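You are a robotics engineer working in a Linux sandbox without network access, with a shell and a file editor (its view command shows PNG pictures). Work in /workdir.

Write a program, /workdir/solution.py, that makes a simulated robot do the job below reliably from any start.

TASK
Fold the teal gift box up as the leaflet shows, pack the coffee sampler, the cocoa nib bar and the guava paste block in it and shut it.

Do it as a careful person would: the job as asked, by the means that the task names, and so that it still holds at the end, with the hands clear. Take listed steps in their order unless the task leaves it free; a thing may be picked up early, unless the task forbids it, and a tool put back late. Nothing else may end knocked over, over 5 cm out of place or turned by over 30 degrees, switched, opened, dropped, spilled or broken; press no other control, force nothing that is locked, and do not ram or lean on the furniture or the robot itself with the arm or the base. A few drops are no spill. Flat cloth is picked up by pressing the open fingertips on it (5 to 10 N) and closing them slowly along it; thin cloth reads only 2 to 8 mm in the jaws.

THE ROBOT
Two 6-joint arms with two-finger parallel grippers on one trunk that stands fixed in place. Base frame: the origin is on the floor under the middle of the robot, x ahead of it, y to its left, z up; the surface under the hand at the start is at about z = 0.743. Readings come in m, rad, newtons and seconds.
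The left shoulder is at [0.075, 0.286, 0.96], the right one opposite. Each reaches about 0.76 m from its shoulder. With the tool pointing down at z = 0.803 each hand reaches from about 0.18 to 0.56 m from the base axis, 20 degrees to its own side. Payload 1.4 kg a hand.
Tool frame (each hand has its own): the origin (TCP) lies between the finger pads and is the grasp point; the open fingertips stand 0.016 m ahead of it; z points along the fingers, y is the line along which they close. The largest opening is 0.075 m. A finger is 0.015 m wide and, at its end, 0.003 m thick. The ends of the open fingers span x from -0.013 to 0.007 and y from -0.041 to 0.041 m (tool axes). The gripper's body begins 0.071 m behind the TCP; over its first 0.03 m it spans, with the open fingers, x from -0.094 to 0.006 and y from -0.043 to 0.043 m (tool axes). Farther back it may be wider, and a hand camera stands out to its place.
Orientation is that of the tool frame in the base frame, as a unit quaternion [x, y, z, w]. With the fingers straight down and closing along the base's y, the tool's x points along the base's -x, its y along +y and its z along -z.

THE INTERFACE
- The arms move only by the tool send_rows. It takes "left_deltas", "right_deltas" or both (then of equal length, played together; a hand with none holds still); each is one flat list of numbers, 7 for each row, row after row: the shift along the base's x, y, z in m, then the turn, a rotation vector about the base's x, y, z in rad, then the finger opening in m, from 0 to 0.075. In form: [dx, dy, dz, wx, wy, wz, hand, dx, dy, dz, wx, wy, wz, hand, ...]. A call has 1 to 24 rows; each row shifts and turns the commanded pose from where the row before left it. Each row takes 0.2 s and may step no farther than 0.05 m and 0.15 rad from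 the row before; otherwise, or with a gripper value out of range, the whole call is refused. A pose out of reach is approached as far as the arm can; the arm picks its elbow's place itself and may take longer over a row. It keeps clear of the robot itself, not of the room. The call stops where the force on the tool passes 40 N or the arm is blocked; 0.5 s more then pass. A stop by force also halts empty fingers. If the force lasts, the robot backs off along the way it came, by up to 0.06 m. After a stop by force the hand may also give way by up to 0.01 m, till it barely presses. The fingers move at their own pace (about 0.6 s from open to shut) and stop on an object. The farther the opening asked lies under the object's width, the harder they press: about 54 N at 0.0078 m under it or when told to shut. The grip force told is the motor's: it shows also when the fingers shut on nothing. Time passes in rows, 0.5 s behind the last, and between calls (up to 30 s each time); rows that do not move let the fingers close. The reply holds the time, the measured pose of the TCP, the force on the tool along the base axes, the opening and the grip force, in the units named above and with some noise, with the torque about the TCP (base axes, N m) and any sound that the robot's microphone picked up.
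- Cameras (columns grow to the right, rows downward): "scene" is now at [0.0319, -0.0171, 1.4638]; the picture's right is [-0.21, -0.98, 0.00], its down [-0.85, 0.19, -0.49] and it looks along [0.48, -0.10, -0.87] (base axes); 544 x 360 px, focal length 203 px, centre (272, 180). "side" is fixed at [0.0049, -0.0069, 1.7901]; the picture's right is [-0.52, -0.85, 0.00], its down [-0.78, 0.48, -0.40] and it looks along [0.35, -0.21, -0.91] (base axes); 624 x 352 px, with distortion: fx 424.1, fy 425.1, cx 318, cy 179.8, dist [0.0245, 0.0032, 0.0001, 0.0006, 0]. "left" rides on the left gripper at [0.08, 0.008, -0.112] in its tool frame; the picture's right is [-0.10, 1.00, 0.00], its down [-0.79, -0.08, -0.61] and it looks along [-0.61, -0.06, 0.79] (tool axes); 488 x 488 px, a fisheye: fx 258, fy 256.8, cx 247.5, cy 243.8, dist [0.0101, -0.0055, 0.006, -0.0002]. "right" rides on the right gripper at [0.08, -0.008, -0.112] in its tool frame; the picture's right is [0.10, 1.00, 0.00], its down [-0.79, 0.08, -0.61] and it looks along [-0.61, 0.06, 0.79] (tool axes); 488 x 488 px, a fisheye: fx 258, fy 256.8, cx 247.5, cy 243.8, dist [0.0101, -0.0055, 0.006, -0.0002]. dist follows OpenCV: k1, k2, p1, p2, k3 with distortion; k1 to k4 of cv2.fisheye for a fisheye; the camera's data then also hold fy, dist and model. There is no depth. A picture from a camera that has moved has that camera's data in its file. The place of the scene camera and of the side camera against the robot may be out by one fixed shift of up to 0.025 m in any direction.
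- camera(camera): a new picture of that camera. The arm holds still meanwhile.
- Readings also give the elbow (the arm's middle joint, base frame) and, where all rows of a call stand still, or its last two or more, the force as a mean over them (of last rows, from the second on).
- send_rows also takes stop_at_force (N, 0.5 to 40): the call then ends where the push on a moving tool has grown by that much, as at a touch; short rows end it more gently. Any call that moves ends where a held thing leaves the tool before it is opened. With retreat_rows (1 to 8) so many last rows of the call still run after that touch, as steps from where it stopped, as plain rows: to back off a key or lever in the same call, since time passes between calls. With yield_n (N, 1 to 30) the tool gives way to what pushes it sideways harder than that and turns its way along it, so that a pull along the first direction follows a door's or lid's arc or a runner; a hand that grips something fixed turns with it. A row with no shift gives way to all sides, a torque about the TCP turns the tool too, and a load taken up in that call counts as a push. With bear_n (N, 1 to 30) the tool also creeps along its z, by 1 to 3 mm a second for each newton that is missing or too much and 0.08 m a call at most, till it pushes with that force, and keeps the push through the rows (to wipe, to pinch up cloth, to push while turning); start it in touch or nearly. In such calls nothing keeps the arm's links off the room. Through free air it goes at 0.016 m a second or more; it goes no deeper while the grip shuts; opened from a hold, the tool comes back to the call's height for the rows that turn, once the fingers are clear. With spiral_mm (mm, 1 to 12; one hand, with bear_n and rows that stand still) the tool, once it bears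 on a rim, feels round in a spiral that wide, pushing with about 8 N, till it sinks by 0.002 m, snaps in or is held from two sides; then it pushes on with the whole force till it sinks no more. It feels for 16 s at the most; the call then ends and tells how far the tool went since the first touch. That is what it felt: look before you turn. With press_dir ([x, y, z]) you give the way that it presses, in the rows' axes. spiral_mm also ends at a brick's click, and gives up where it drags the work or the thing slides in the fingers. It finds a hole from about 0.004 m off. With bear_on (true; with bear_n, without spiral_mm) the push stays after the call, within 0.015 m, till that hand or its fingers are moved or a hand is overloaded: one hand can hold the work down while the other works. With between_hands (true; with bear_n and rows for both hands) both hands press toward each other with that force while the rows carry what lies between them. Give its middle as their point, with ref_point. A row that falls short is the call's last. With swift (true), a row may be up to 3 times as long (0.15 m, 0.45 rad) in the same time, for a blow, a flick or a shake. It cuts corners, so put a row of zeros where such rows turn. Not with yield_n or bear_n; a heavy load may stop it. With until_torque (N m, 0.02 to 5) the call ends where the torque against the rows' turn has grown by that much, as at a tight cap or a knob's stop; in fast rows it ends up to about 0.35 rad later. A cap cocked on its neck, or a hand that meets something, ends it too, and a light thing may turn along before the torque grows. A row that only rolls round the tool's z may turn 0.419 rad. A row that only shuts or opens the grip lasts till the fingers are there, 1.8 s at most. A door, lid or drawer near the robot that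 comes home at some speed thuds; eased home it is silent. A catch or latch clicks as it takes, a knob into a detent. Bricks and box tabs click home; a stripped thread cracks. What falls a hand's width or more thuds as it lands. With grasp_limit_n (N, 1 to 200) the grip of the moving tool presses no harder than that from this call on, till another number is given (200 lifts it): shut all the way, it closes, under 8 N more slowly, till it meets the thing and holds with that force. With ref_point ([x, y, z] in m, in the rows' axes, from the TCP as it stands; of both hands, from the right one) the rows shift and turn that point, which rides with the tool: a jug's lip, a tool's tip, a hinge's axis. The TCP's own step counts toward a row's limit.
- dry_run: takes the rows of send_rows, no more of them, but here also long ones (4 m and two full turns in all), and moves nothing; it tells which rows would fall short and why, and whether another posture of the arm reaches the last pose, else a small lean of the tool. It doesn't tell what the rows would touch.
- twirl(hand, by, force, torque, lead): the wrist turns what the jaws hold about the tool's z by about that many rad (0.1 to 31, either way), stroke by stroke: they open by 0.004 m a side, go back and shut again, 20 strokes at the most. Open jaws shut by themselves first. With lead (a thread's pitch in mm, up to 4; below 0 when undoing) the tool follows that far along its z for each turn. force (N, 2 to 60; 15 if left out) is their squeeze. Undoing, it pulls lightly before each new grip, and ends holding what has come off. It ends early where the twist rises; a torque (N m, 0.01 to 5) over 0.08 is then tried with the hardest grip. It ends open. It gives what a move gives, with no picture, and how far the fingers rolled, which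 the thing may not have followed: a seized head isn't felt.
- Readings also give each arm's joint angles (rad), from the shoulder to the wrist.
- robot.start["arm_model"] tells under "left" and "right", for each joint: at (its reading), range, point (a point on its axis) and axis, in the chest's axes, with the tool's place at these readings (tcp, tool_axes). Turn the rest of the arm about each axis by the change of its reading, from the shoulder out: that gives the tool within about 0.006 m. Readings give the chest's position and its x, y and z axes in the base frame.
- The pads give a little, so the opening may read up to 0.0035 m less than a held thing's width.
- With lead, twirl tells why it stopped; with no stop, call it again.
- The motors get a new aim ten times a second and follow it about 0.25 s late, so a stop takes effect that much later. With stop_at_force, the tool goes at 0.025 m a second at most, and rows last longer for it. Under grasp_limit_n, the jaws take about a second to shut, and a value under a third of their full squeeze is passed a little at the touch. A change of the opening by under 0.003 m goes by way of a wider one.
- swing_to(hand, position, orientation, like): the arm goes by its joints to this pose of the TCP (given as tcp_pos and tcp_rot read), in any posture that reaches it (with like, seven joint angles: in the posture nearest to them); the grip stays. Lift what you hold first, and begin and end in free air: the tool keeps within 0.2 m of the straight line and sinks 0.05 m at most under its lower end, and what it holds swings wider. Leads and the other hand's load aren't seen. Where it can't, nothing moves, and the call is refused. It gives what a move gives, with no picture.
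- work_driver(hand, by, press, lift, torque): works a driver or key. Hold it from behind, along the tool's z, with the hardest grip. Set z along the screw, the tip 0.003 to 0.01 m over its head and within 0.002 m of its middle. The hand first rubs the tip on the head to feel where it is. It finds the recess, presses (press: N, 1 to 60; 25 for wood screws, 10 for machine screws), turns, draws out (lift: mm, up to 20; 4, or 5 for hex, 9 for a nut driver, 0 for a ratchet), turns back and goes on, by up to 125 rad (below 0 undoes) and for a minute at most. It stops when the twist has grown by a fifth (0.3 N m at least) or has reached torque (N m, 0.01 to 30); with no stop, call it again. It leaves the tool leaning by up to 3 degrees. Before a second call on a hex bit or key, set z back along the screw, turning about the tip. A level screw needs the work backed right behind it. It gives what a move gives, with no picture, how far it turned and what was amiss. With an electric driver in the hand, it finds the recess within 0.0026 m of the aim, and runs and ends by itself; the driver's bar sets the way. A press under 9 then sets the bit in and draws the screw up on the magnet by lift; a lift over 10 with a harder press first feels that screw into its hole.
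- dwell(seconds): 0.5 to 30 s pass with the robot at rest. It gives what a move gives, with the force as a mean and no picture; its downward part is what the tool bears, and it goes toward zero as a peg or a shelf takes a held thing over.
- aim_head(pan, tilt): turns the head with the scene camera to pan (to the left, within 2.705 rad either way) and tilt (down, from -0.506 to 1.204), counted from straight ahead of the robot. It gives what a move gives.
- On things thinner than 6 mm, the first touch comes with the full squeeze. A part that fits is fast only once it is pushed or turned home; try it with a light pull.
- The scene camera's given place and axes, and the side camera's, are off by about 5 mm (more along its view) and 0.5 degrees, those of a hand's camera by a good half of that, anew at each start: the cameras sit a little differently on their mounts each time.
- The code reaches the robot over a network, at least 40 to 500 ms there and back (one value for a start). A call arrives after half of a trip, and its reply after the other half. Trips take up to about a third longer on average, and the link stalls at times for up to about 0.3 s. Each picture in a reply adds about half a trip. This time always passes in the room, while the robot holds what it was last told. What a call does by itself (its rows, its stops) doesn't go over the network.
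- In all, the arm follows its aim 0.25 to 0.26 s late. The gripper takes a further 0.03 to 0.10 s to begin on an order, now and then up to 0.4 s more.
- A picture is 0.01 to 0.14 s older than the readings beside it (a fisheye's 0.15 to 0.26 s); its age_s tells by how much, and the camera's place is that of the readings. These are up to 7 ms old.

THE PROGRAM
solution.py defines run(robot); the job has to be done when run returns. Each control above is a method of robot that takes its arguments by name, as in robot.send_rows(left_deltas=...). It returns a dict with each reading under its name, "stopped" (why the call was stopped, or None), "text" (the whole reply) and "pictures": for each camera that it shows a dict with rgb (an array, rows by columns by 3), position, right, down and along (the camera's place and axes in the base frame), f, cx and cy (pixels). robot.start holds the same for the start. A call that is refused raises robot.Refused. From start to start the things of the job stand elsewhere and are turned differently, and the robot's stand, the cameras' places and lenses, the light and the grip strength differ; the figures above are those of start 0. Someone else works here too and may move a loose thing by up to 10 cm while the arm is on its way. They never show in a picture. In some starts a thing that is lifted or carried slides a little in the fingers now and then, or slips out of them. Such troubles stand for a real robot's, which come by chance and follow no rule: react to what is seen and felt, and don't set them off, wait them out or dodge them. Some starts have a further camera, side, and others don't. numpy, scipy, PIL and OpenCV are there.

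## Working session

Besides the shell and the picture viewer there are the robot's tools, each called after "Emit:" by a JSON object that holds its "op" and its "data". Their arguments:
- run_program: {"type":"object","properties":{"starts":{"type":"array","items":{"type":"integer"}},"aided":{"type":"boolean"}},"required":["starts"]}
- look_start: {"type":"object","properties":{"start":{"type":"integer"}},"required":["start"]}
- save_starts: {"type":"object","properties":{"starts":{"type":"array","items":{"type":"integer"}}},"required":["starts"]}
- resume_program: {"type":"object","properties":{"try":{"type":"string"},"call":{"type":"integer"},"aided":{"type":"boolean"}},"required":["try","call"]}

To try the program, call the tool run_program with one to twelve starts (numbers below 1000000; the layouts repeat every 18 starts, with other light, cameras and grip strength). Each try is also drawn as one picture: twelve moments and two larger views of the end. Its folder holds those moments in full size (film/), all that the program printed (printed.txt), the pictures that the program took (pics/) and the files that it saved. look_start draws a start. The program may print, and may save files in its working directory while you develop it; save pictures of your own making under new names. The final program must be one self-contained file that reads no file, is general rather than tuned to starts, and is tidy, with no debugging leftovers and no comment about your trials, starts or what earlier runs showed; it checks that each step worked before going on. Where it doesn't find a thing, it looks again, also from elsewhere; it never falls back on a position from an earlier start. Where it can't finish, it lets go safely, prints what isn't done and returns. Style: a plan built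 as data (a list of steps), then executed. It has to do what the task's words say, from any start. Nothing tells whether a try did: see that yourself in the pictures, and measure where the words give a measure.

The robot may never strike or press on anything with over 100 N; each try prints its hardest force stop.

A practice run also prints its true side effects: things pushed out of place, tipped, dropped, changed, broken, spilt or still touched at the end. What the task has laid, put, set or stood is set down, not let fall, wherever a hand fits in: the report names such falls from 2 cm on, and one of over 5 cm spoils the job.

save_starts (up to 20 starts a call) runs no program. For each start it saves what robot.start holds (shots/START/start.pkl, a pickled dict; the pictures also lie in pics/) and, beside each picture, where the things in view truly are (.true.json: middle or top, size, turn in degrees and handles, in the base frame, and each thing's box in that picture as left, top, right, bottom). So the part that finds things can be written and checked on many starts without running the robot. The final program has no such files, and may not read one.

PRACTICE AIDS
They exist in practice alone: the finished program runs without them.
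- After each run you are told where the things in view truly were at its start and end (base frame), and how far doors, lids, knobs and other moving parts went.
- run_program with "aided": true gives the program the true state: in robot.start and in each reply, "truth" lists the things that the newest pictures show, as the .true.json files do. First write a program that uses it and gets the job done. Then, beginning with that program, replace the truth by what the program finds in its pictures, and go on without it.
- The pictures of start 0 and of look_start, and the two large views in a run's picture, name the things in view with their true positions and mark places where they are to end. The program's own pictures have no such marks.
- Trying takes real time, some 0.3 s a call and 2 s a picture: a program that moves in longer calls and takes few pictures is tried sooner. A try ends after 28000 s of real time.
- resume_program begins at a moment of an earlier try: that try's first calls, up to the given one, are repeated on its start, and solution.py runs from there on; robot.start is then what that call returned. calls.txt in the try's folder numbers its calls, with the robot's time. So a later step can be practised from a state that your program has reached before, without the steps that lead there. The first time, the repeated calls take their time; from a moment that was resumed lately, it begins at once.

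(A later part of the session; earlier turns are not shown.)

View /workdir/pics/m0.png

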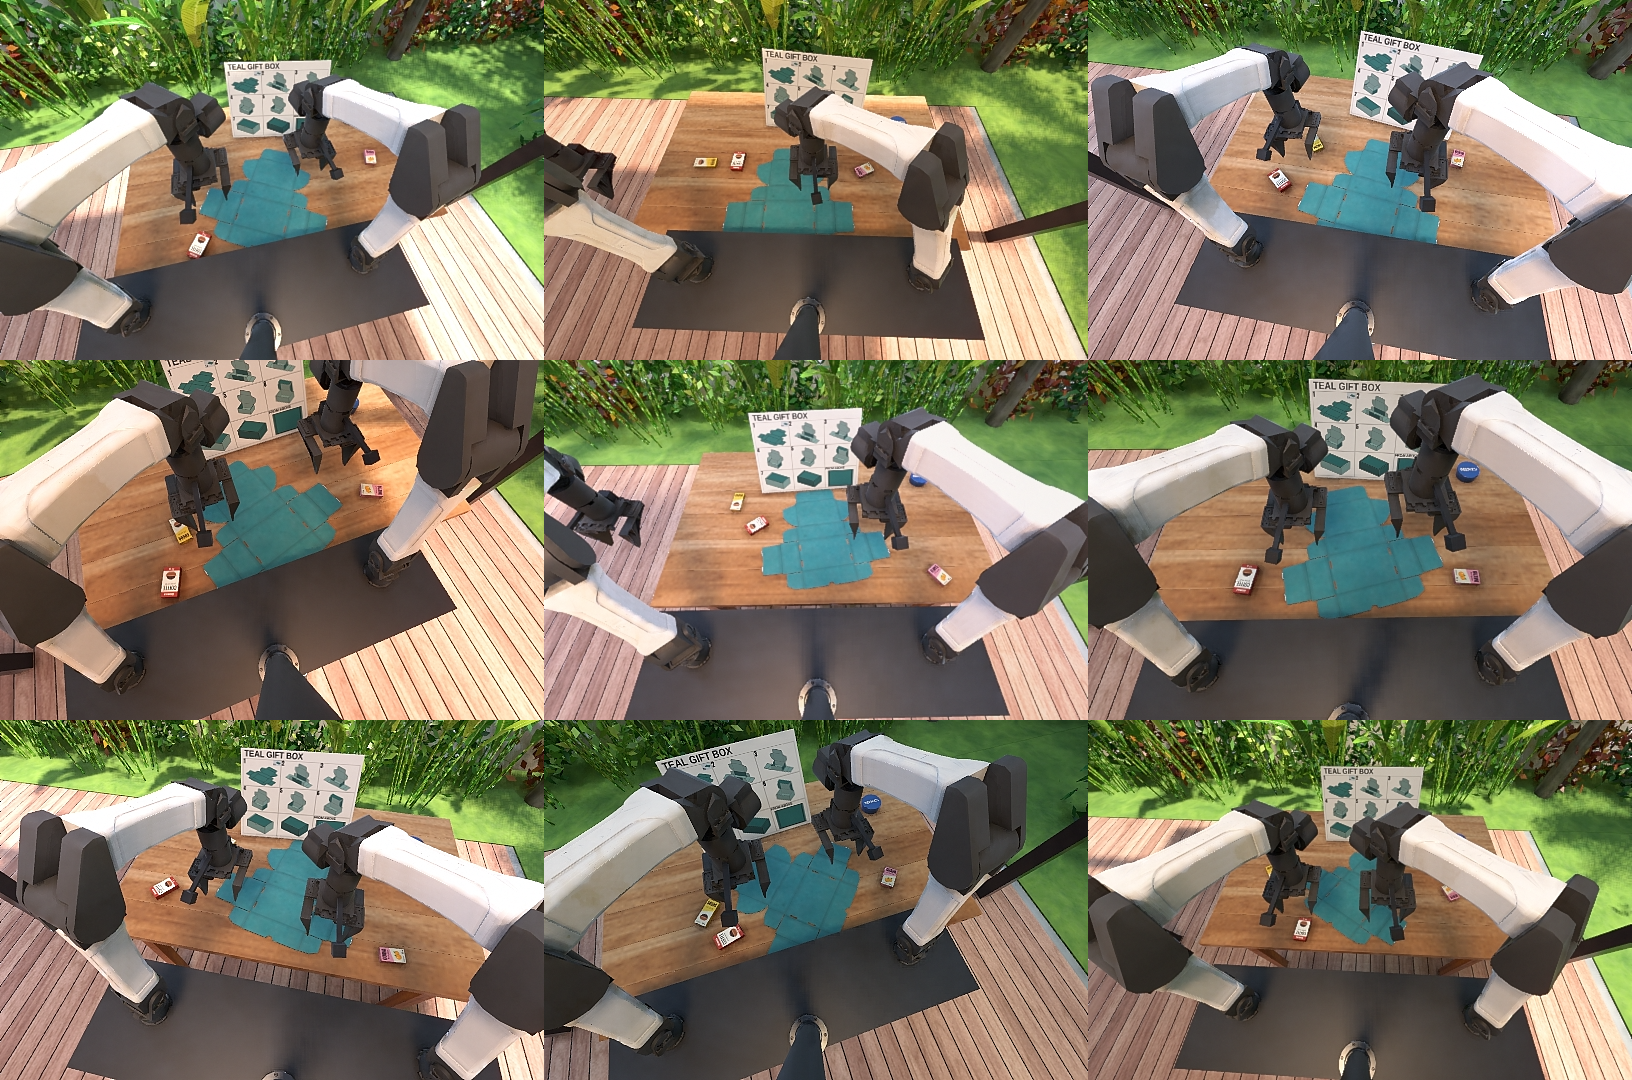

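View /workdir/pics/m1.png

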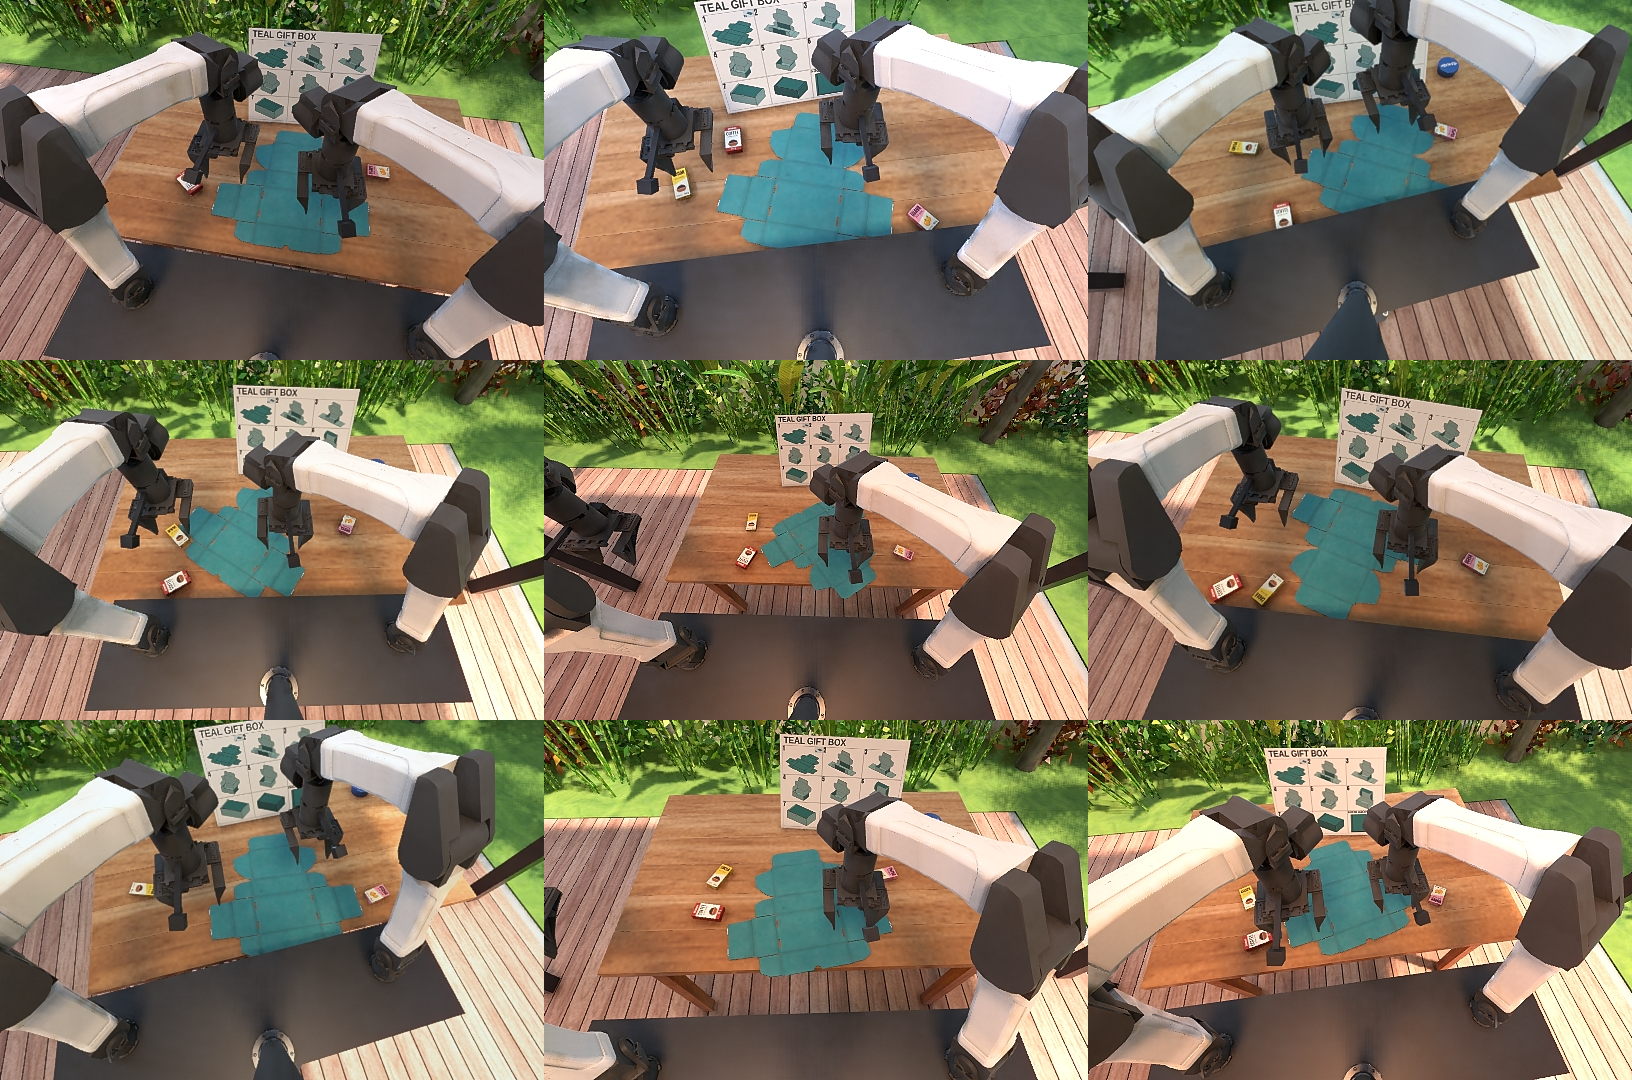

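```bash
cd /workdir; cat > geo.py <<'E'
import json,glob,pickle,numpy as np,collections
acc=collections.defaultdict(lambda:collections.defaultdict(list))
for s in range(18):
    th={}
    for f in glob.glob(f'shots/{s}/pics/*.true.json'):
        for t in json.load(open(f))['things']: th.setdefault(t['name'],t)
    b=th['teal gift box']; a=np.radians(b['yaw']); c=np.array(b['centre']); c[2]=0.743
    R=np.array([[np.cos(a),-np.sin(a),0],[np.sin(a),np.cos(a),0],[0,0,1]])
    for n,t in th.items():
        if 'pivot' in t:
            acc[n]['c'].append(R.T@(np.array(t['centre'])-c)); acc[n]['p'].append(R.T@(np.array(t['pivot'])-c)); acc[n]['a'].append(R.T@np.array(t['axis']))
            for h in t.get('handles',[]): acc[n]['h'].append(R.T@(np.array(h)-c)); 
            acc[n]['so']=[np.array(t['shut_open'])/1000]
            acc[n]['now'].append(np.array([t['now']])/1000)
        elif 'inside' in n: acc[n]['c'].append(R.T@(np.array(t['top'])-c))
np.set_printoptions(precision=1,suppress=True)
for n in sorted(acc): print(n,len(acc[n]['c']),{k:np.mean(v,0)*(1000 if k!='a' else 1) for k,v in acc[n].items()})
E
python3 geo.py
cat > solution.py <<'E'
import numpy as np, pickle
from scipy.spatial.transform import Rotation as Rot
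def run(robot):
    print([a for a in dir(robot) if not a.startswith('_')])
    r=robot.start
    def go(hand,p,R,g=0.075):
        nonlocal r
        p0=np.array(r[hand+'_tcp_pos']); R0=Rot.from_quat(r[hand+'_tcp_rot'])
        d=np.array(p)-p0; w=(R*R0.inv()).as_rotvec()
        n=int(max(np.linalg.norm(d)/0.04,np.linalg.norm(w)/0.14))+1
        r=robot.send_rows(**{hand+'_deltas':(list(d/n)+list(w/n)+[g])*n})
        print(r['text']); print(list(r.keys()), list(r['pictures']))
    D=Rot.from_quat([0,1,0,0])
    go('left',[0.25,0.45,0.98],D)
    go('right',[0.25,-0.5,0.98],D)
    robot.camera(camera='scene'); robot.camera(camera='side')
    r=robot.aim_head(pan=-0.3,tilt=0.8)
    print(r['text'])
    robot.camera(camera='scene')
    go('right',[0.45,-0.2,0.95],Rot.from_rotvec([0,0,-0.4])*Rot.from_rotvec([0,-1.2,0])*D)
    robot.camera(camera='right')
    go('right',[0.55,-0.22,0.92],Rot.from_rotvec([0,0,-0.4])*Rot.from_rotvec([0,-1.3,0])*D)
    x=robot.camera(camera='right')
    print(x['text'])
    go('right',[0.35,-0.1,0.88],Rot.from_rotvec([0,0,-0.4])*Rot.from_rotvec([0,0.2,0])*D)
    robot.camera(camera='right')
    go('right',[0.35,-0.1,0.88],Rot.from_rotvec([0,0,-0.4])*Rot.from_rotvec([0,0.2,0])*D,0)
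    robot.camera(camera='right')
E
```

```text
teal gift box back wall 14 {'c': array([-0.2, 94.4,  1. ]), 'p': array([-0.2, 61.6,  1. ]), 'a': array([1., 0., 0.]), 'so': array([90.,  0.]), 'now': array([0.])}
teal gift box front wall 14 {'c': array([  0.2, -93.5,   1. ]), 'p': array([  0.1, -61.3,   1. ]), 'a': array([-1., -0.,  0.]), 'so': array([90.,  0.]), 'now': array([0.])}
teal gift box inside 18 {'c': array([0.1, 4. , 3. ])}
teal gift box left back ear 12 {'c': array([-122.5,   92.8,    1. ]), 'p': array([-95.1,  94.9,   1. ]), 'a': array([-0.,  1.,  0.]), 'h': array([-144.6,   88.8,    1. ]), 'so': array([90.,  0.]), 'now': array([0.])}
teal gift box left front ear 13 {'c': array([-122.2,  -92.8,    1. ]), 'p': array([-94.8, -94.9,   1. ]), 'a': array([-0.,  1.,  0.]), 'h': array([-144.2,  -88.9,    1. ]), 'so': array([90.,  0.]), 'now': array([0.])}
teal gift box left inner wall 12 {'c': array([-202.1,   -0.5,    1. ]), 'p': array([-170. ,   -0.5,    1. ]), 'a': array([-0.,  1.,  0.]), 'h': array([-226.4,   -0.5,    1. ]), 'so': array([90.,  0.]), 'now': array([0.])}
teal gift box left lid wing 5 {'c': array([-111.3,  187.2,    1. ]), 'p': array([-87.4, 185. ,   1. ]), 'a': array([-0.,  1.,  0.]), 'h': array([-135. ,  200.1,    1. ]), 'so': array([90.,  0.]), 'now': array([0.])}
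teal gift box left outer wall 17 {'c': array([-131.1,   -0. ,    1.1]), 'p': array([-98.2,   0.1,   1. ]), 'a': array([-0.,  1.,  0.]), 'so': array([90.,  0.]), 'now': array([0.])}
teal gift box left wall top 15 {'c': array([-166.9,   -0.5,    1.1]), 'p': array([-163.4,   -0.4,    1.1]), 'a': array([-0.,  1.,  0.]), 'so': array([90.,  0.]), 'now': array([0.])}
teal gift box lid 6 {'c': array([ -0.2, 186.7,   1. ]), 'p': array([  0.1, 126.6,   1. ]), 'a': array([1., 0., 0.]), 'so': array([90.,  0.]), 'now': array([0.])}
teal gift box right back ear 16 {'c': array([122.3,  92.9,   1. ]), 'p': array([94.8, 95.1,  1. ]), 'a': array([ 0., -1.,  0.]), 'h': array([144.3,  89.2,   1. ]), 'so': array([90.,  0.]), 'now': array([0.])}
teal gift box right front ear 15 {'c': array([122.6, -92.4,   1. ]), 'p': array([ 95.2, -94.5,   1. ]), 'a': array([ 0., -1.,  0.]), 'h': array([144.6, -88.3,   1. ]), 'so': array([90.,  0.]), 'now': array([0.])}
teal gift box right inner wall 15 {'c': array([202.1,   0.2,   1. ]), 'p': array([170.1,   0.1,   1. ]), 'a': array([ 0., -1.,  0.]), 'h': array([226.3,   0.2,   1. ]), 'so': array([90.,  0.]), 'now': array([0.])}
teal gift box right lid wing 7 {'c': array([111.1, 187.1,   1. ]), 'p': array([ 87.1, 185. ,   1. ]), 'a': array([ 0., -1.,  0.]), 'h': array([135. , 199.9,   1. ]), 'so': array([90.,  0.]), 'now': array([0.])}
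teal gift box right outer wall 17 {'c': array([131. ,   0.3,   1. ]), 'p': array([98.1,  0.3,  1. ]), 'a': array([ 0., -1.,  0.]), 'so': array([90.,  0.]), 'now': array([0.])}
teal gift box right wall top 18 {'c': array([166.8,   0.3,   1. ]), 'p': array([163.1,   0.4,   1. ]), 'a': array([ 0., -1.,  0.]), 'so': array([90.,  0.]), 'now': array([0.])}
teal gift box tuck flap 2 {'c': array([  0.2, 275.5,   1. ]), 'p': array([  0. , 246.1,   1. ]), 'a': array([ 1., -0.,  0.]), 'h': array([  0.4, 296.8,   1. ]), 'so': array([90.,  0.]), 'now': array([0.])}
```

Emit:
{"op": "run_program", "data": {"starts": [0], "aided": true}}

```text
start 0: the program ran to its end; ended at 16 s after 14 calls; force stops 0; side effects: none; picture: runs/002_start0/film.png
truly, at the start (base frame, m): teal gift box middle [0.292, -0.061, 0.744], turned -117.0 degrees; coffee sampler middle [0.227, 0.172, 0.753], turned 57.0 degrees; teal gift box inside top [0.295, -0.063, 0.746], turned -117.0 degrees; cocoa nib bar middle [0.474, 0.234, 0.751], turned -112.0 degrees; guava paste block middle [0.447, -0.566, 0.751], turned -110.0 degrees; teal gift box right back ear middle [0.318, -0.212, 0.744], turned to 0.0 degrees (shut 90.0, open 0.0); teal gift box right lid wing middle [0.408, -0.245, 0.744], turned to 0.0 degrees (shut 90.0, open 0.0); teal gift box right outer wall middle [0.232, -0.177, 0.744], turned to 0.0 degrees (shut 90.0, open 0.0); teal gift box right wall top middle [0.216, -0.209, 0.744], turned to 0.0 degrees (shut 90.0, open 0.0); teal gift box back wall middle [0.376, -0.104, 0.744], turned to -0.0 degrees (shut 90.0, open 0.0); teal gift box right inner wall middle [0.2, -0.241, 0.744], turned to 0.0 degrees (shut 90.0, open 0.0); teal gift box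 lid middle [0.458, -0.146, 0.744], turned to -0.0 degrees (shut 90.0, open 0.0); teal gift box left front ear middle [0.265, 0.09, 0.744], turned to -0.0 degrees (shut 90.0, open 0.0); teal gift box left outer wall middle [0.352, 0.056, 0.744], turned to 0.0 degrees (shut 90.0, open 0.0); teal gift box right front ear middle [0.153, -0.128, 0.744], turned to -0.0 degrees (shut 90.0, open 0.0); teal gift box front wall middle [0.208, -0.018, 0.744], turned to 0.0 degrees (shut 90.0, open 0.0)
truly, at the end (base frame, m): teal gift box middle [0.292, -0.061, 0.744], turned -117.0 degrees; coffee sampler middle [0.227, 0.172, 0.753], turned 57.0 degrees; teal gift box inside top [0.295, -0.063, 0.746], turned -117.0 degrees; cocoa nib bar middle [0.474, 0.234, 0.751], turned -112.0 degrees; guava paste block middle [0.447, -0.566, 0.751], turned -110.0 degrees; teal gift box back wall middle [0.376, -0.104, 0.744], turned to -0.0 degrees (shut 90.0, open 0.0); teal gift box lid middle [0.458, -0.146, 0.744], turned to -0.0 degrees (shut 90.0, open 0.0); teal gift box right back ear middle [0.318, -0.212, 0.744], turned to 0.0 degrees (shut 90.0, open 0.0); teal gift box left back ear middle [0.43, 0.006, 0.744], turned to 0.0 degrees (shut 90.0, open 0.0); teal gift box right outer wall middle [0.232, -0.177, 0.744], turned to 0.0 degrees (shut 90.0, open 0.0); teal gift box left outer wall middle [0.352, 0.056, 0.744], turned to 0.0 degrees (shut 90.0, open 0.0); teal gift box right lid wing middle [0.408, -0.245, 0.744], turned to 0.0 degrees (shut 90.0, open 0.0); teal gift box front wall middle [0.208, -0.018, 0.744], turned to 0.0 degrees (shut 90.0, open 0.0); teal gift box left lid wing middle [0.509, -0.047, 0.744], turned to 0.0 degrees (shut 90.0, open 0.0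); teal gift box right wall top middle [0.216, -0.209, 0.744], turned to 0.0 degrees (shut 90.0, open 0.0); teal gift box left wall top middle [0.368, 0.088, 0.744], turned to 0.0 degrees (shut 90.0, open 0.0)
truly, parts that move: teal gift box right back ear turns from 90 (shut) to 0 (open) degrees: 0 at the start, 0 to 0 on the way, 0 at the end; teal gift box right lid wing turns from 90 (shut) to 0 (open) degrees: 0 at the start, 0 to 0 on the way, 0 at the end; teal gift box right outer wall turns from 90 (shut) to 0 (open) degrees: 0 at the start, 0 to 0 on the way, 0 at the end; teal gift box right wall top turns from 90 (shut) to 0 (open) degrees: 0 at the start, 0 to 0 on the way, 0 at the end; teal gift box back wall turns from 90 (shut) to 0 (open) degrees: -0 at the start, -0 to -0 on the way, -0 at the end; teal gift box right inner wall turns from 90 (shut) to 0 (open) degrees: 0 at the start, 0 to 0 on the way, 0 at the end; teal gift box lid turns from 90 (shut) to 0 (open) degrees: -0 at the start, -0 to -0 on the way, -0 at the end; teal gift box left front ear turns from 90 (shut) to 0 (open) degrees: -0 at the start, -0 to -0 on the way, -0 at the end
ictures'] []
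taken
time: 13.9
left_tcp_pos: [0.2467, 0.4467, 0.9815]
left_tcp_rot: [-0.003, 1.0, -0.001, -0.006]
left_force: [-1.6, -3.4, -1.0]
left_torque: [0.02, 0.08, 0.06]
left_grip_width: 0.0751
left_grip_force: 0.1
left_joint angles: [-0.564, 0.014, 0.0, 1.808, 1.33, 1.576, -0.559]
left_elbow: [0.0788, 0.3118, 1.224]
right_tcp_pos: [0.3521, -0.1041, 0.8829]
right_tcp_rot: [0.203, 0.975, 0.02, -0.087]
right_force: [2.5, -1.3, 0.2]
right_torque: [-0.08, -0.01, -0.03]
right_grip_width: 0.075
right_grip_force: 0.1
right_joint angles: [0.435, 0.565, 0.0, 1.529, 1.164, 1.436, 0.836]
right_elbow: [0.207, -0.2307, 1.181]
right joints allow a turn about the tool's z of: [1.222, -2.967]
chest position: [0.0001, -0.0001, 0.9601]
chest axes: [[1.0, 0.0, 0.0], [0.0, 1.0, 0.0], [0.0, 0.0, 1.0]]
head pan, tilt: [-0.298, 0.799]
['stopped', 'text', 'time', 'left_tcp_pos', 'left_tcp_rot', 'left_force', 'left_torque', 'left_grip_width', 'left_grip_force', 'left_joint angles', 'left_elbow', 'right_tcp_pos', 'right_tcp_rot', 'right_force', 'right_torque', 'right_grip_width', 'right_grip_force', 'right_joint angles', 'right_elbow', "right joints allow a turn about the tool's z of", 'chest position', 'chest axes', 'head pan, tilt', 'truth', 'pictures'] []
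time: 15.5
left_tcp_pos: [0.2468, 0.4467, 0.9815]
left_tcp_rot: [-0.003, 1.0, -0.001, -0.005]
left_force: [-1.6, -2.2, -1.2]
left_torque: [0.05, 0.06, 0.07]
left_grip_width: 0.0751
left_grip_force: 0.0
left_joint angles: [-0.564, 0.014, 0.0, 1.808, 1.33, 1.576, -0.559]
left_elbow: [0.0788, 0.3118, 1.224]
right_tcp_pos: [0.3503, -0.1005, 0.8793]
right_tcp_rot: [0.199, 0.975, 0.019, -0.1]
right_force: [-6.2, -1.8, -0.6]
right_torque: [-0.05, -0.04, 0.0]
right_grip_width: 0.0001
right_grip_force: 41.2
right_joint angles: [0.44, 0.593, 0.0, 1.508, 1.178, 1.422, 0.833]
right_elbow: [0.208, -0.2294, 1.1796]
right joints allow a turn about the tool's z of: [1.222, -2.967]
chest position: [0.0001, -0.0001, 0.9601]
chest axes: [[1.0, 0.0, 0.0], [0.0, 1.0, 0.0], [0.0, 0.0, 1.0]]
head pan, tilt: [-0.298, 0.799]
['stopped', 'text', 'time', 'left_tcp_pos', 'left_tcp_rot', 'left_force', 'left_torque', 'left_grip_width', 'left_grip_force', 'left_joint angles', 'left_elbow', 'right_tcp_pos', 'right_tcp_rot', 'right_force', 'right_torque', 'right_grip_width', 'right_grip_force', 'right_joint angles', 'right_elbow', "right joints allow a turn about the tool's z of", 'chest position', 'chest axes', 'head pan, tilt', 'truth', 'pictures'] []
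```

```bash
cd /workdir; ls -R runs; cat runs/002_start0/calls.txt; head -c 1500 runs/002_start0/printed.txt
```

```text
runs:
002_start0

runs/002_start0:
calls.txt
film
film.png
pics
printed.txt
solution.py

runs/002_start0/film:
00_0s.png
01_0s.png
02_5s.png
03_5s.png
04_5s.png
05_7s.png
06_7s.png
07_14s.png
08_14s.png
09_14s.png
10_16s.png
11_16s.png

runs/002_start0/pics:
000_left.json
000_left.png
000_right.json
000_right.png
000_scene.json
000_scene.png
000_side.json
000_side.png
003_scene.json
003_scene.png
004_side.json
004_side.png
006_scene.json
006_scene.png
008_right.json
008_right.png
010_right.json
010_right.png
013_right.json
013_right.png
015_right.json
015_right.png
1 2.6 s send_rows
2 4.9 s send_rows
3 5.0 s camera
4 5.2 s camera
5 6.5 s aim_head
6 6.7 s camera
7 9.3 s send_rows
8 9.6 s camera
9 10.9 s send_rows
10 11.1 s camera
11 13.9 s send_rows
12 14.1 s camera
13 15.5 s send_rows
14 15.6 s camera
['Refused', 'start']
time: 2.6
left_tcp_pos: [0.2465, 0.4458, 0.9816]
left_tcp_rot: [-0.003, 1.0, -0.001, -0.006]
left_force: [-4.5, -4.6, -3.4]
left_torque: [0.03, 0.1, 0.09]
left_grip_width: 0.0751
left_grip_force: 0.0
left_joint angles: [-0.562, 0.012, 0.0, 1.81, 1.332, 1.576, -0.557]
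left_elbow: [0.0784, 0.3102, 1.2219]
right_tcp_pos: [0.3268, -0.2207, 0.9542]
right_tcp_rot: [0.0, 1.0, 0.003, 0.0]
right_force: [0.7, -0.3, -1.0]
right_torque: [0.02, 0.01, -0.02]
right_grip_width: 0.075
right_grip_force: 0.1
right_joint angles: [0.246, 0.188, 0.0, 1.723, 1.23, 1.564, 0.246]
right_elbow: [0.1253, -0.2825, 1.2162]
left joints allow a turn about the tool's z of: [1.396, -2.793]
chest position: [0.0001, -0.0001, 0.9601]
chest axes: [[1.0, 0.0, 0.0], [0.0, 1.0, 0.0], [0.0, 0.0, 1.0]]
head pan, tilt: [-0.215, 1.059]
['stopped', 'text', 'time', 'left_tcp_pos', 'left_tcp_rot', 'left_force', 'left_torque', 'left_grip_width', 'left_grip_force', 'left_joint angles', 'left_elbow', 'right_tcp_pos', 'right_tcp_rot', 'right_force', 'right_torque', 'right_grip_width', 'right_grip_force', 'right_joint angles', 'right_elbow', "left joints allow a turn about the tool's z of", 'chest position', 'chest axes', 'head pan, tilt', 'truth', 'pictures'] []
time: 4.9
left_tcp_pos: [0.2466, 0.4462, 0.9812]
left_tcp_rot: [-0.003, 1.0, -0.001, -0.006]
left_force: [-2.3, -3.4, -2.3]
left_torque: [0.01, 0.09, 0.04]
left_grip_width: 0.0751
left_grip_force: 0.1
left_joint angles: [-0.562, 0.014, 0.0, 1.81, 1
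```

View /workdir/runs/002_start0/film.png

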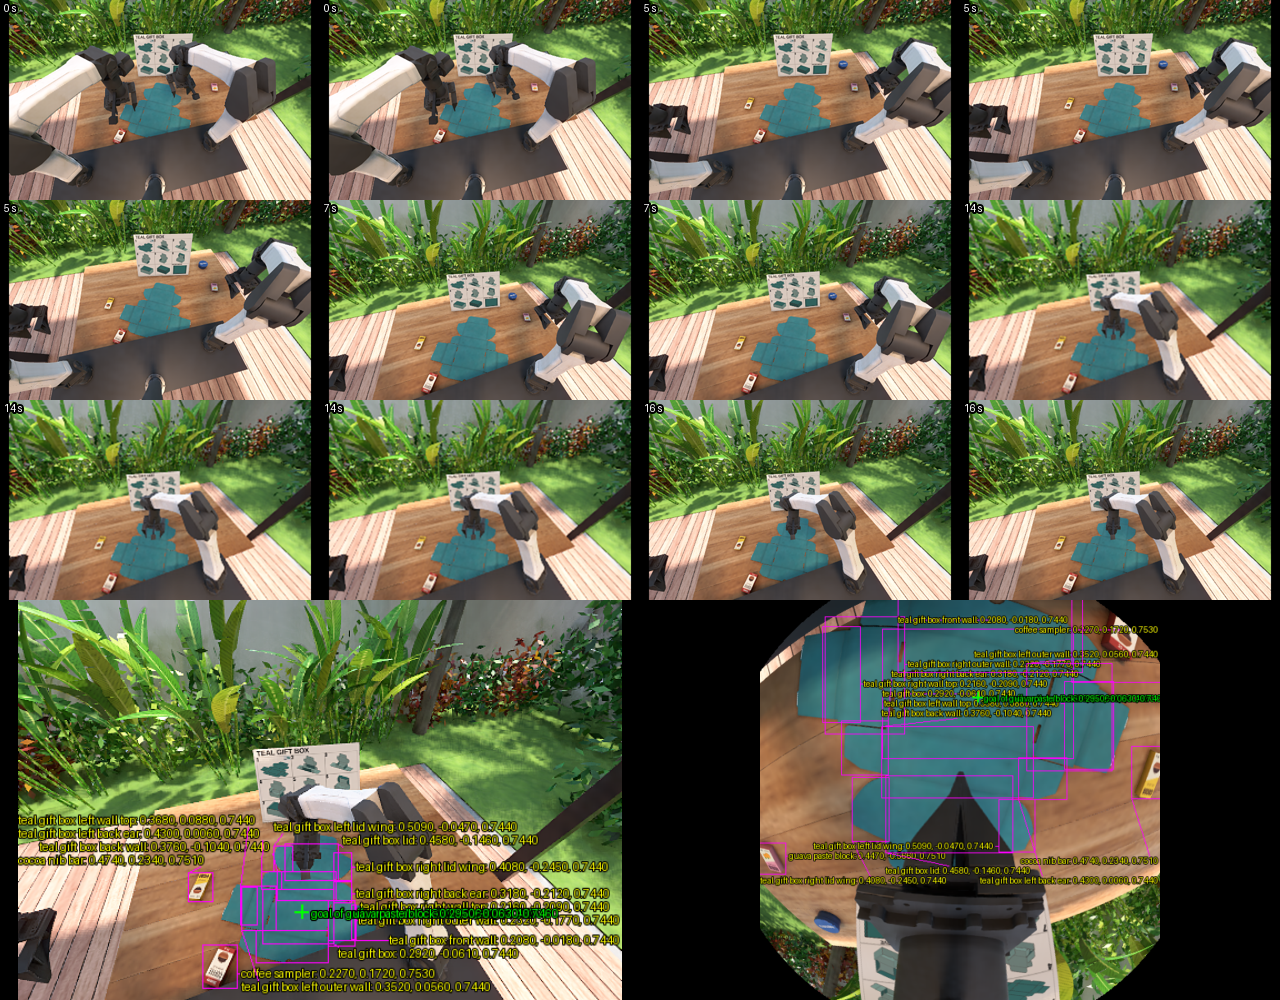

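```bash
cd /workdir; python3 -c "
import cv2,numpy as np
p='runs/002_start0/pics/'
a=[cv2.imread(p+n+'.png') for n in ['008_right','010_right','013_right','015_right']]
cv2.imwrite('pics/a.png',cv2.resize(np.vstack([np.hstack(a[:2]),np.hstack(a[2:])]),None,fx=1.5,fy=1.5,interpolation=cv2.INTER_CUBIC))
cv2.imwrite('pics/b.png',cv2.resize(cv2.imread(p+'004_side.png'),None,fx=2.5,fy=2.5,interpolation=cv2.INTER_CUBIC))
"
```

```text
(no output)
```

View /workdir/pics/a.png

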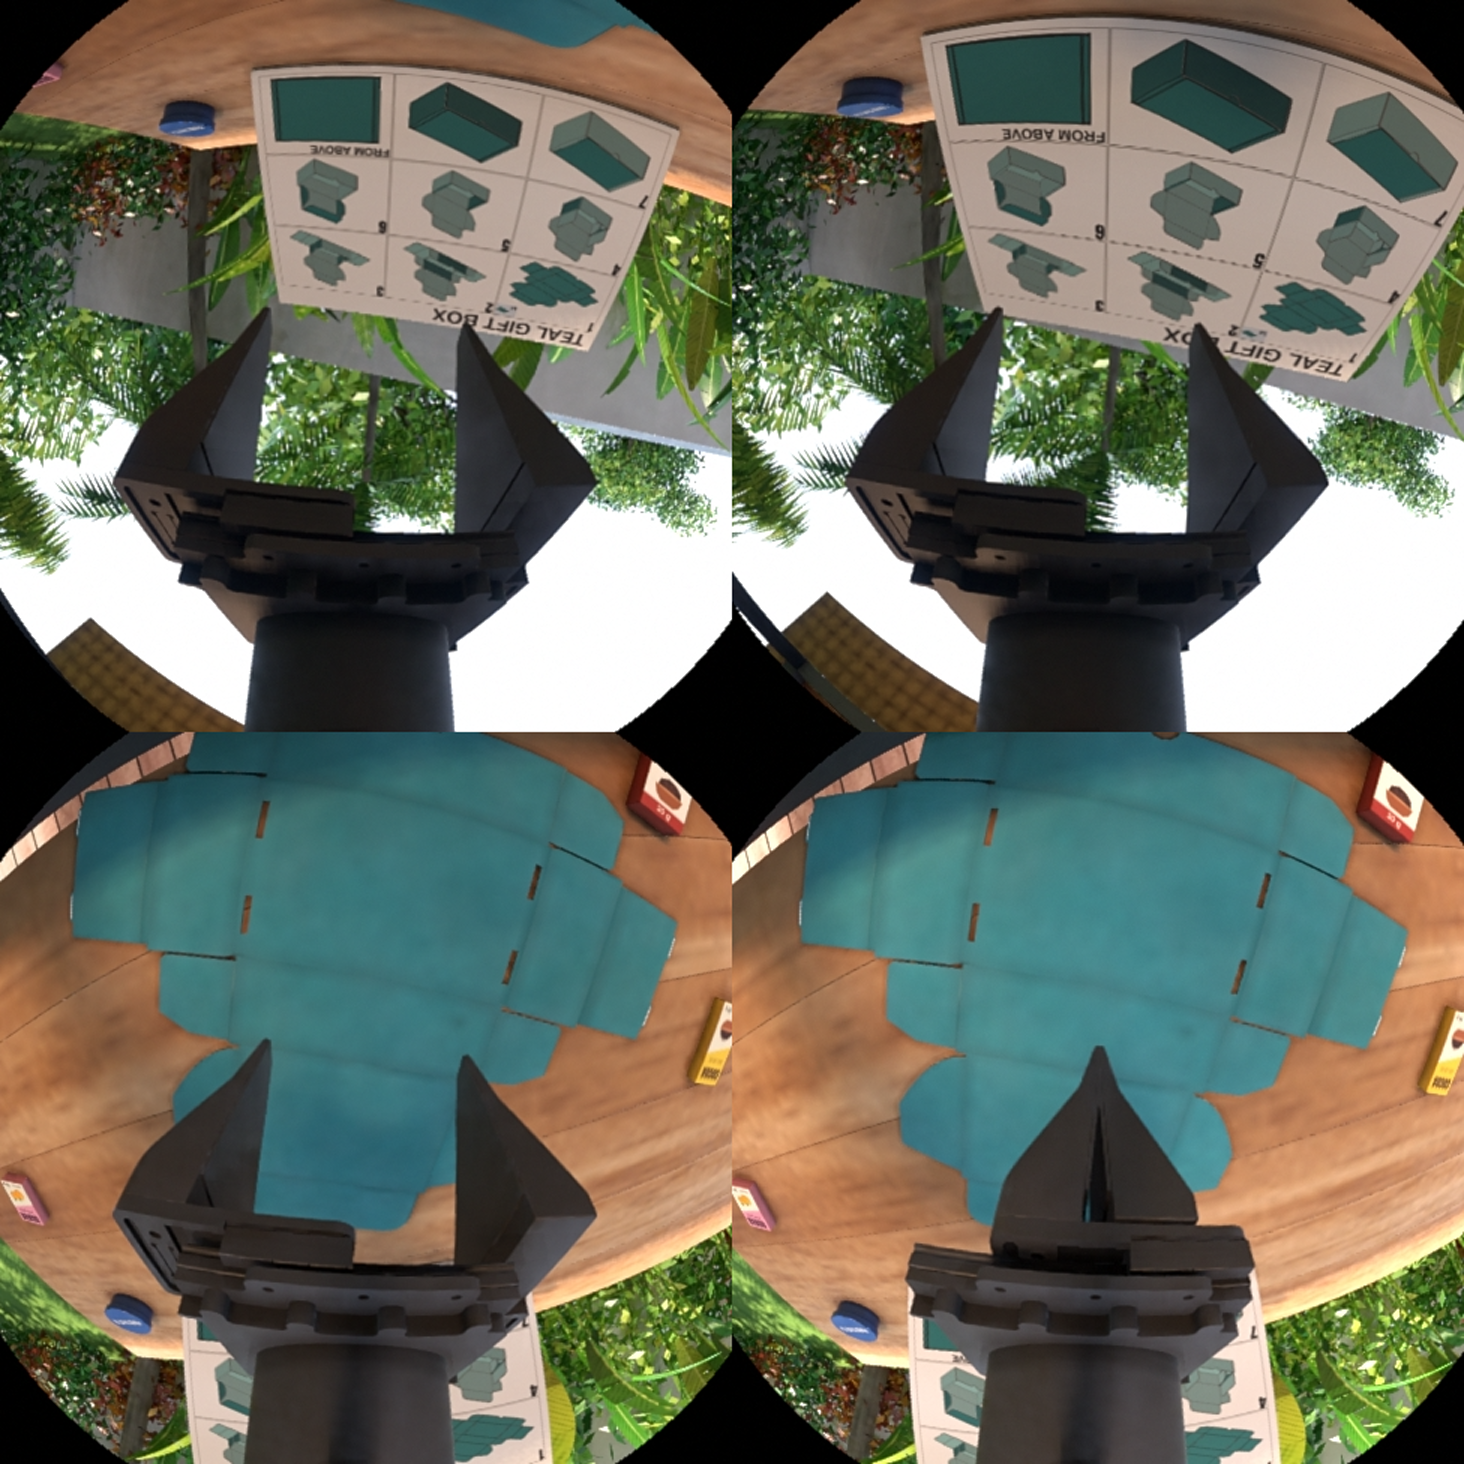

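View /workdir/pics/b.png

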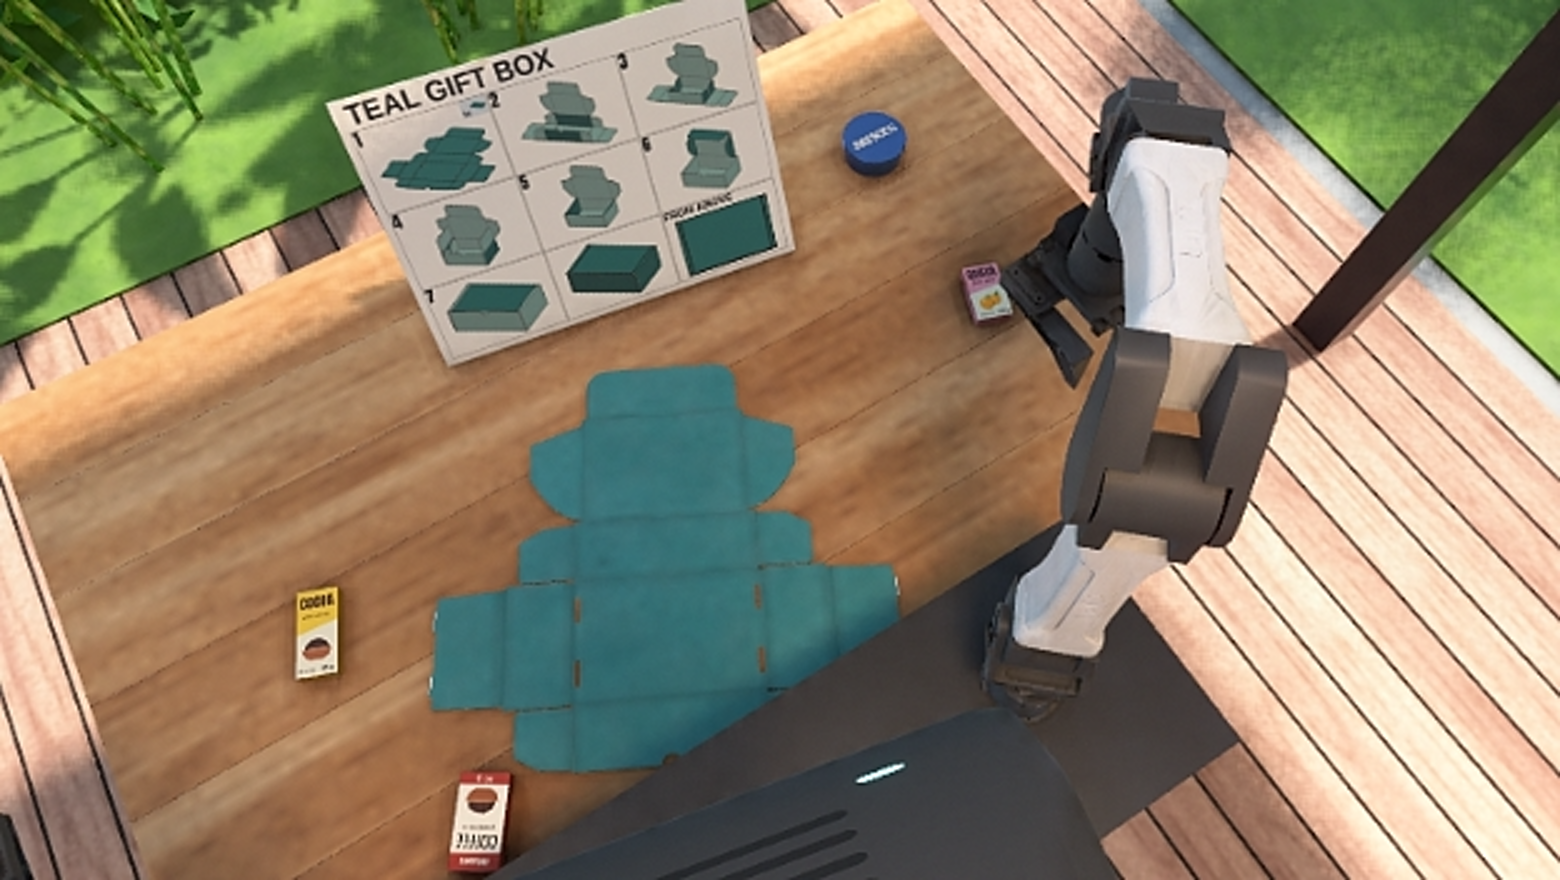

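```bash
mkdir -p /workdir/dev; cd /workdir/dev; cat > kin.py <<'E'
import numpy as np, pickle
from scipy.spatial.transform import Rotation as Rot
def rv(w): return Rot.from_rotvec(w).as_matrix()
class Kin:
    def __init__(s,start,hand):
        m=start['arm_model'][hand]; idx=[0,1,3,4,5,6]
        s.c=np.array(start['chest position'])
        s.at=np.array(m['at'])[idx]; s.rng=np.array(m['range'])[idx]
        s.pt=np.array(m['point'])[idx]+s.c; s.ax=np.array(m['axis'])[idx]
        s.ax/=np.linalg.norm(s.ax,axis=1)[:,None]
        s.tcp=np.array(m['tcp'])+s.c; s.R=Rot.from_matrix(np.array(m['tool_axes']).T).as_matrix()
    def fk(s,q,full=False):
        R=np.eye(3); t=np.zeros(3); P=[];A=[]
        for i in range(6):
            P.append(R@s.pt[i]+t); A.append(R@s.ax[i])
            r=rv(s.ax[i]*(q[i]-s.at[i])); t=t+R@(s.pt[i]-r@s.pt[i]); R=R@r
        p=R@s.tcp+t; Rt=R@s.R
        return (p,Rt,np.array(P),np.array(A)) if full else (p,Rt)
    def ik(s,p,R,q=None,it=60):
        q=s.at.copy() if q is None else q.copy()
        for _ in range(it):
            p0,R0,P,A=s.fk(q,True)
            e=np.r_[p-p0,0.2*Rot.from_matrix(R@R0.T).as_rotvec()]
            if np.linalg.norm(e)<2e-4: break
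            J=np.vstack([np.cross(A,p0-P).T,0.2*A.T])
            d=J.T@np.linalg.solve(J@J.T+1e-4*np.eye(6),e)
            d*=min(1,0.4/np.abs(d).max())
            q=np.clip(q+d,s.rng[:,0],s.rng[:,1])
        return q,np.linalg.norm(e)
if __name__=='__main__':
    st=pickle.load(open('/workdir/shots/0/start.pkl','rb'))
    np.set_printoptions(precision=4,suppress=True)
    for h in ['left','right']:
        k=Kin(st,h)
        print(k.fk(np.array([0,0,np.pi/2,0,np.pi/2,0]),True))
E
python3 kin.py
cat > cam.py <<'E'
import numpy as np, cv2, json
def load(path):
    d=json.load(open(path+'.json')); d['rgb']=cv2.imread(path+'.png')[...,::-1].copy(); return d
def Rc(c): return np.array([c['right'],c['down'],c['along']],float).T
def proj(c,P,R=None,t=None):
    R=Rc(c) if R is None else R; t=np.array(c['position']) if t is None else t
    q=(np.asarray(P,float)-t)@R
    f=c['f']; fy=c.get('fy',f); m=c.get('model')
    if m=='fisheye':
        r=np.hypot(q[...,0],q[...,1])+1e-12; th=np.arctan2(r,q[...,2]); k=c['dist']; t2=th*th
        s=th*(1+t2*(k[0]+t2*(k[1]+t2*(k[2]+t2*k[3]))))/r
        x,y=q[...,0]*s,q[...,1]*s
    else:
        x,y=q[...,0]/q[...,2],q[...,1]/q[...,2]
        if m=='radial':
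            k1,k2,p1,p2,k3=c['dist']; r2=x*x+y*y; s=1+r2*(k1+r2*(k2+r2*k3))
            x,y=x*s+2*p1*x*y+p2*(r2+2*x*x),y*s+p1*(r2+2*y*y)+2*p2*x*y
    return np.stack([f*x+c['cx'],fy*y+c['cy']],-1)
def top(c,x0,x1,y0,y1,z,res=0.002):
    xs=np.arange(x1,x0,-res); ys=np.arange(y1,y0,-res)
    X,Y=np.meshgrid(xs,ys,indexing='ij'); uv=proj(c,np.stack([X,Y,X*0+z],-1)).astype(np.float32)
    return cv2.remap(c['rgb'],uv[...,0],uv[...,1],cv2.INTER_CUBIC)
E
python3 -c "
from cam import *
import pickle
ims=[]
for s in range(18):
    c=pickle.load(open(f'../shots/{s}/start.pkl','rb'))['pictures']['scene']
    im=top(c,0,1.1,-0.8,0.8,0.744,0.003).copy()
    for x in np.arange(0,1.1,0.1): cv2.line(im,(0,int((1.1-x)/0.003)),(533,int((1.1-x)/0.003)),(255,255,255) if abs(x-.5)>.01 else (255,0,0),1)
    cv2.line(im,(267,0),(267,400),(255,255,255),1)
    cv2.putText(im,str(s),(5,25),0,1,(255,255,0),2)
    ims.append(im)
for k in range(2):
  m=np.vstack([np.hstack(ims[k*9+r*3:k*9+r*3+3]) for r in range(3)])
  cv2.imwrite(f'../pics/m{k}.png',m[...,::-1])
"
```

```text
(array([0.5655, 0.2999, 1.2401]), array([[-0.0001,  0.0001,  1.    ],
       [ 0.    ,  1.    , -0.0001],
       [-1.    ,  0.    , -0.0001]]), array([[0.0601, 0.2999, 0.9192],
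       [0.0801, 0.2999, 0.9601],
       [0.0801, 0.2998, 1.2241],
       [0.3251, 0.2999, 1.2841],
       [0.3992, 0.2999, 1.3236],
       [0.4344, 0.2999, 1.2841]]), array([[ 0.    ,  0.    , -1.    ],
       [-0.    ,  1.    ,  0.    ],
       [-0.    ,  1.    , -0.    ],
       [-0.    ,  1.    ,  0.    ],
       [ 0.0001,  0.    ,  1.    ],
       [-1.    ,  0.0001,  0.0001]]))
(array([ 0.5654, -0.3001,  1.2402]), array([[ 0.    ,  0.0001,  1.    ],
       [ 0.    ,  1.    , -0.0001],
       [-1.    ,  0.    ,  0.    ]]), array([[ 0.0601, -0.3001,  0.9192],
       [ 0.0801, -0.3001,  0.9601],
       [ 0.0801, -0.3001,  1.2241],
       [ 0.3251, -0.3   ,  1.2841],
       [ 0.3991, -0.3001,  1.3236],
       [ 0.4344, -0.3001,  1.2842]]), array([[ 0.    ,  0.    ,  1.    ],
       [ 0.    ,  1.    ,  0.    ],
       [ 0.    ,  1.    , -0.    ],
       [ 0.    ,  1.    , -0.    ],
       [ 0.    , -0.    , -1.    ],
       [ 1.    , -0.0001,  0.    ]]))
```

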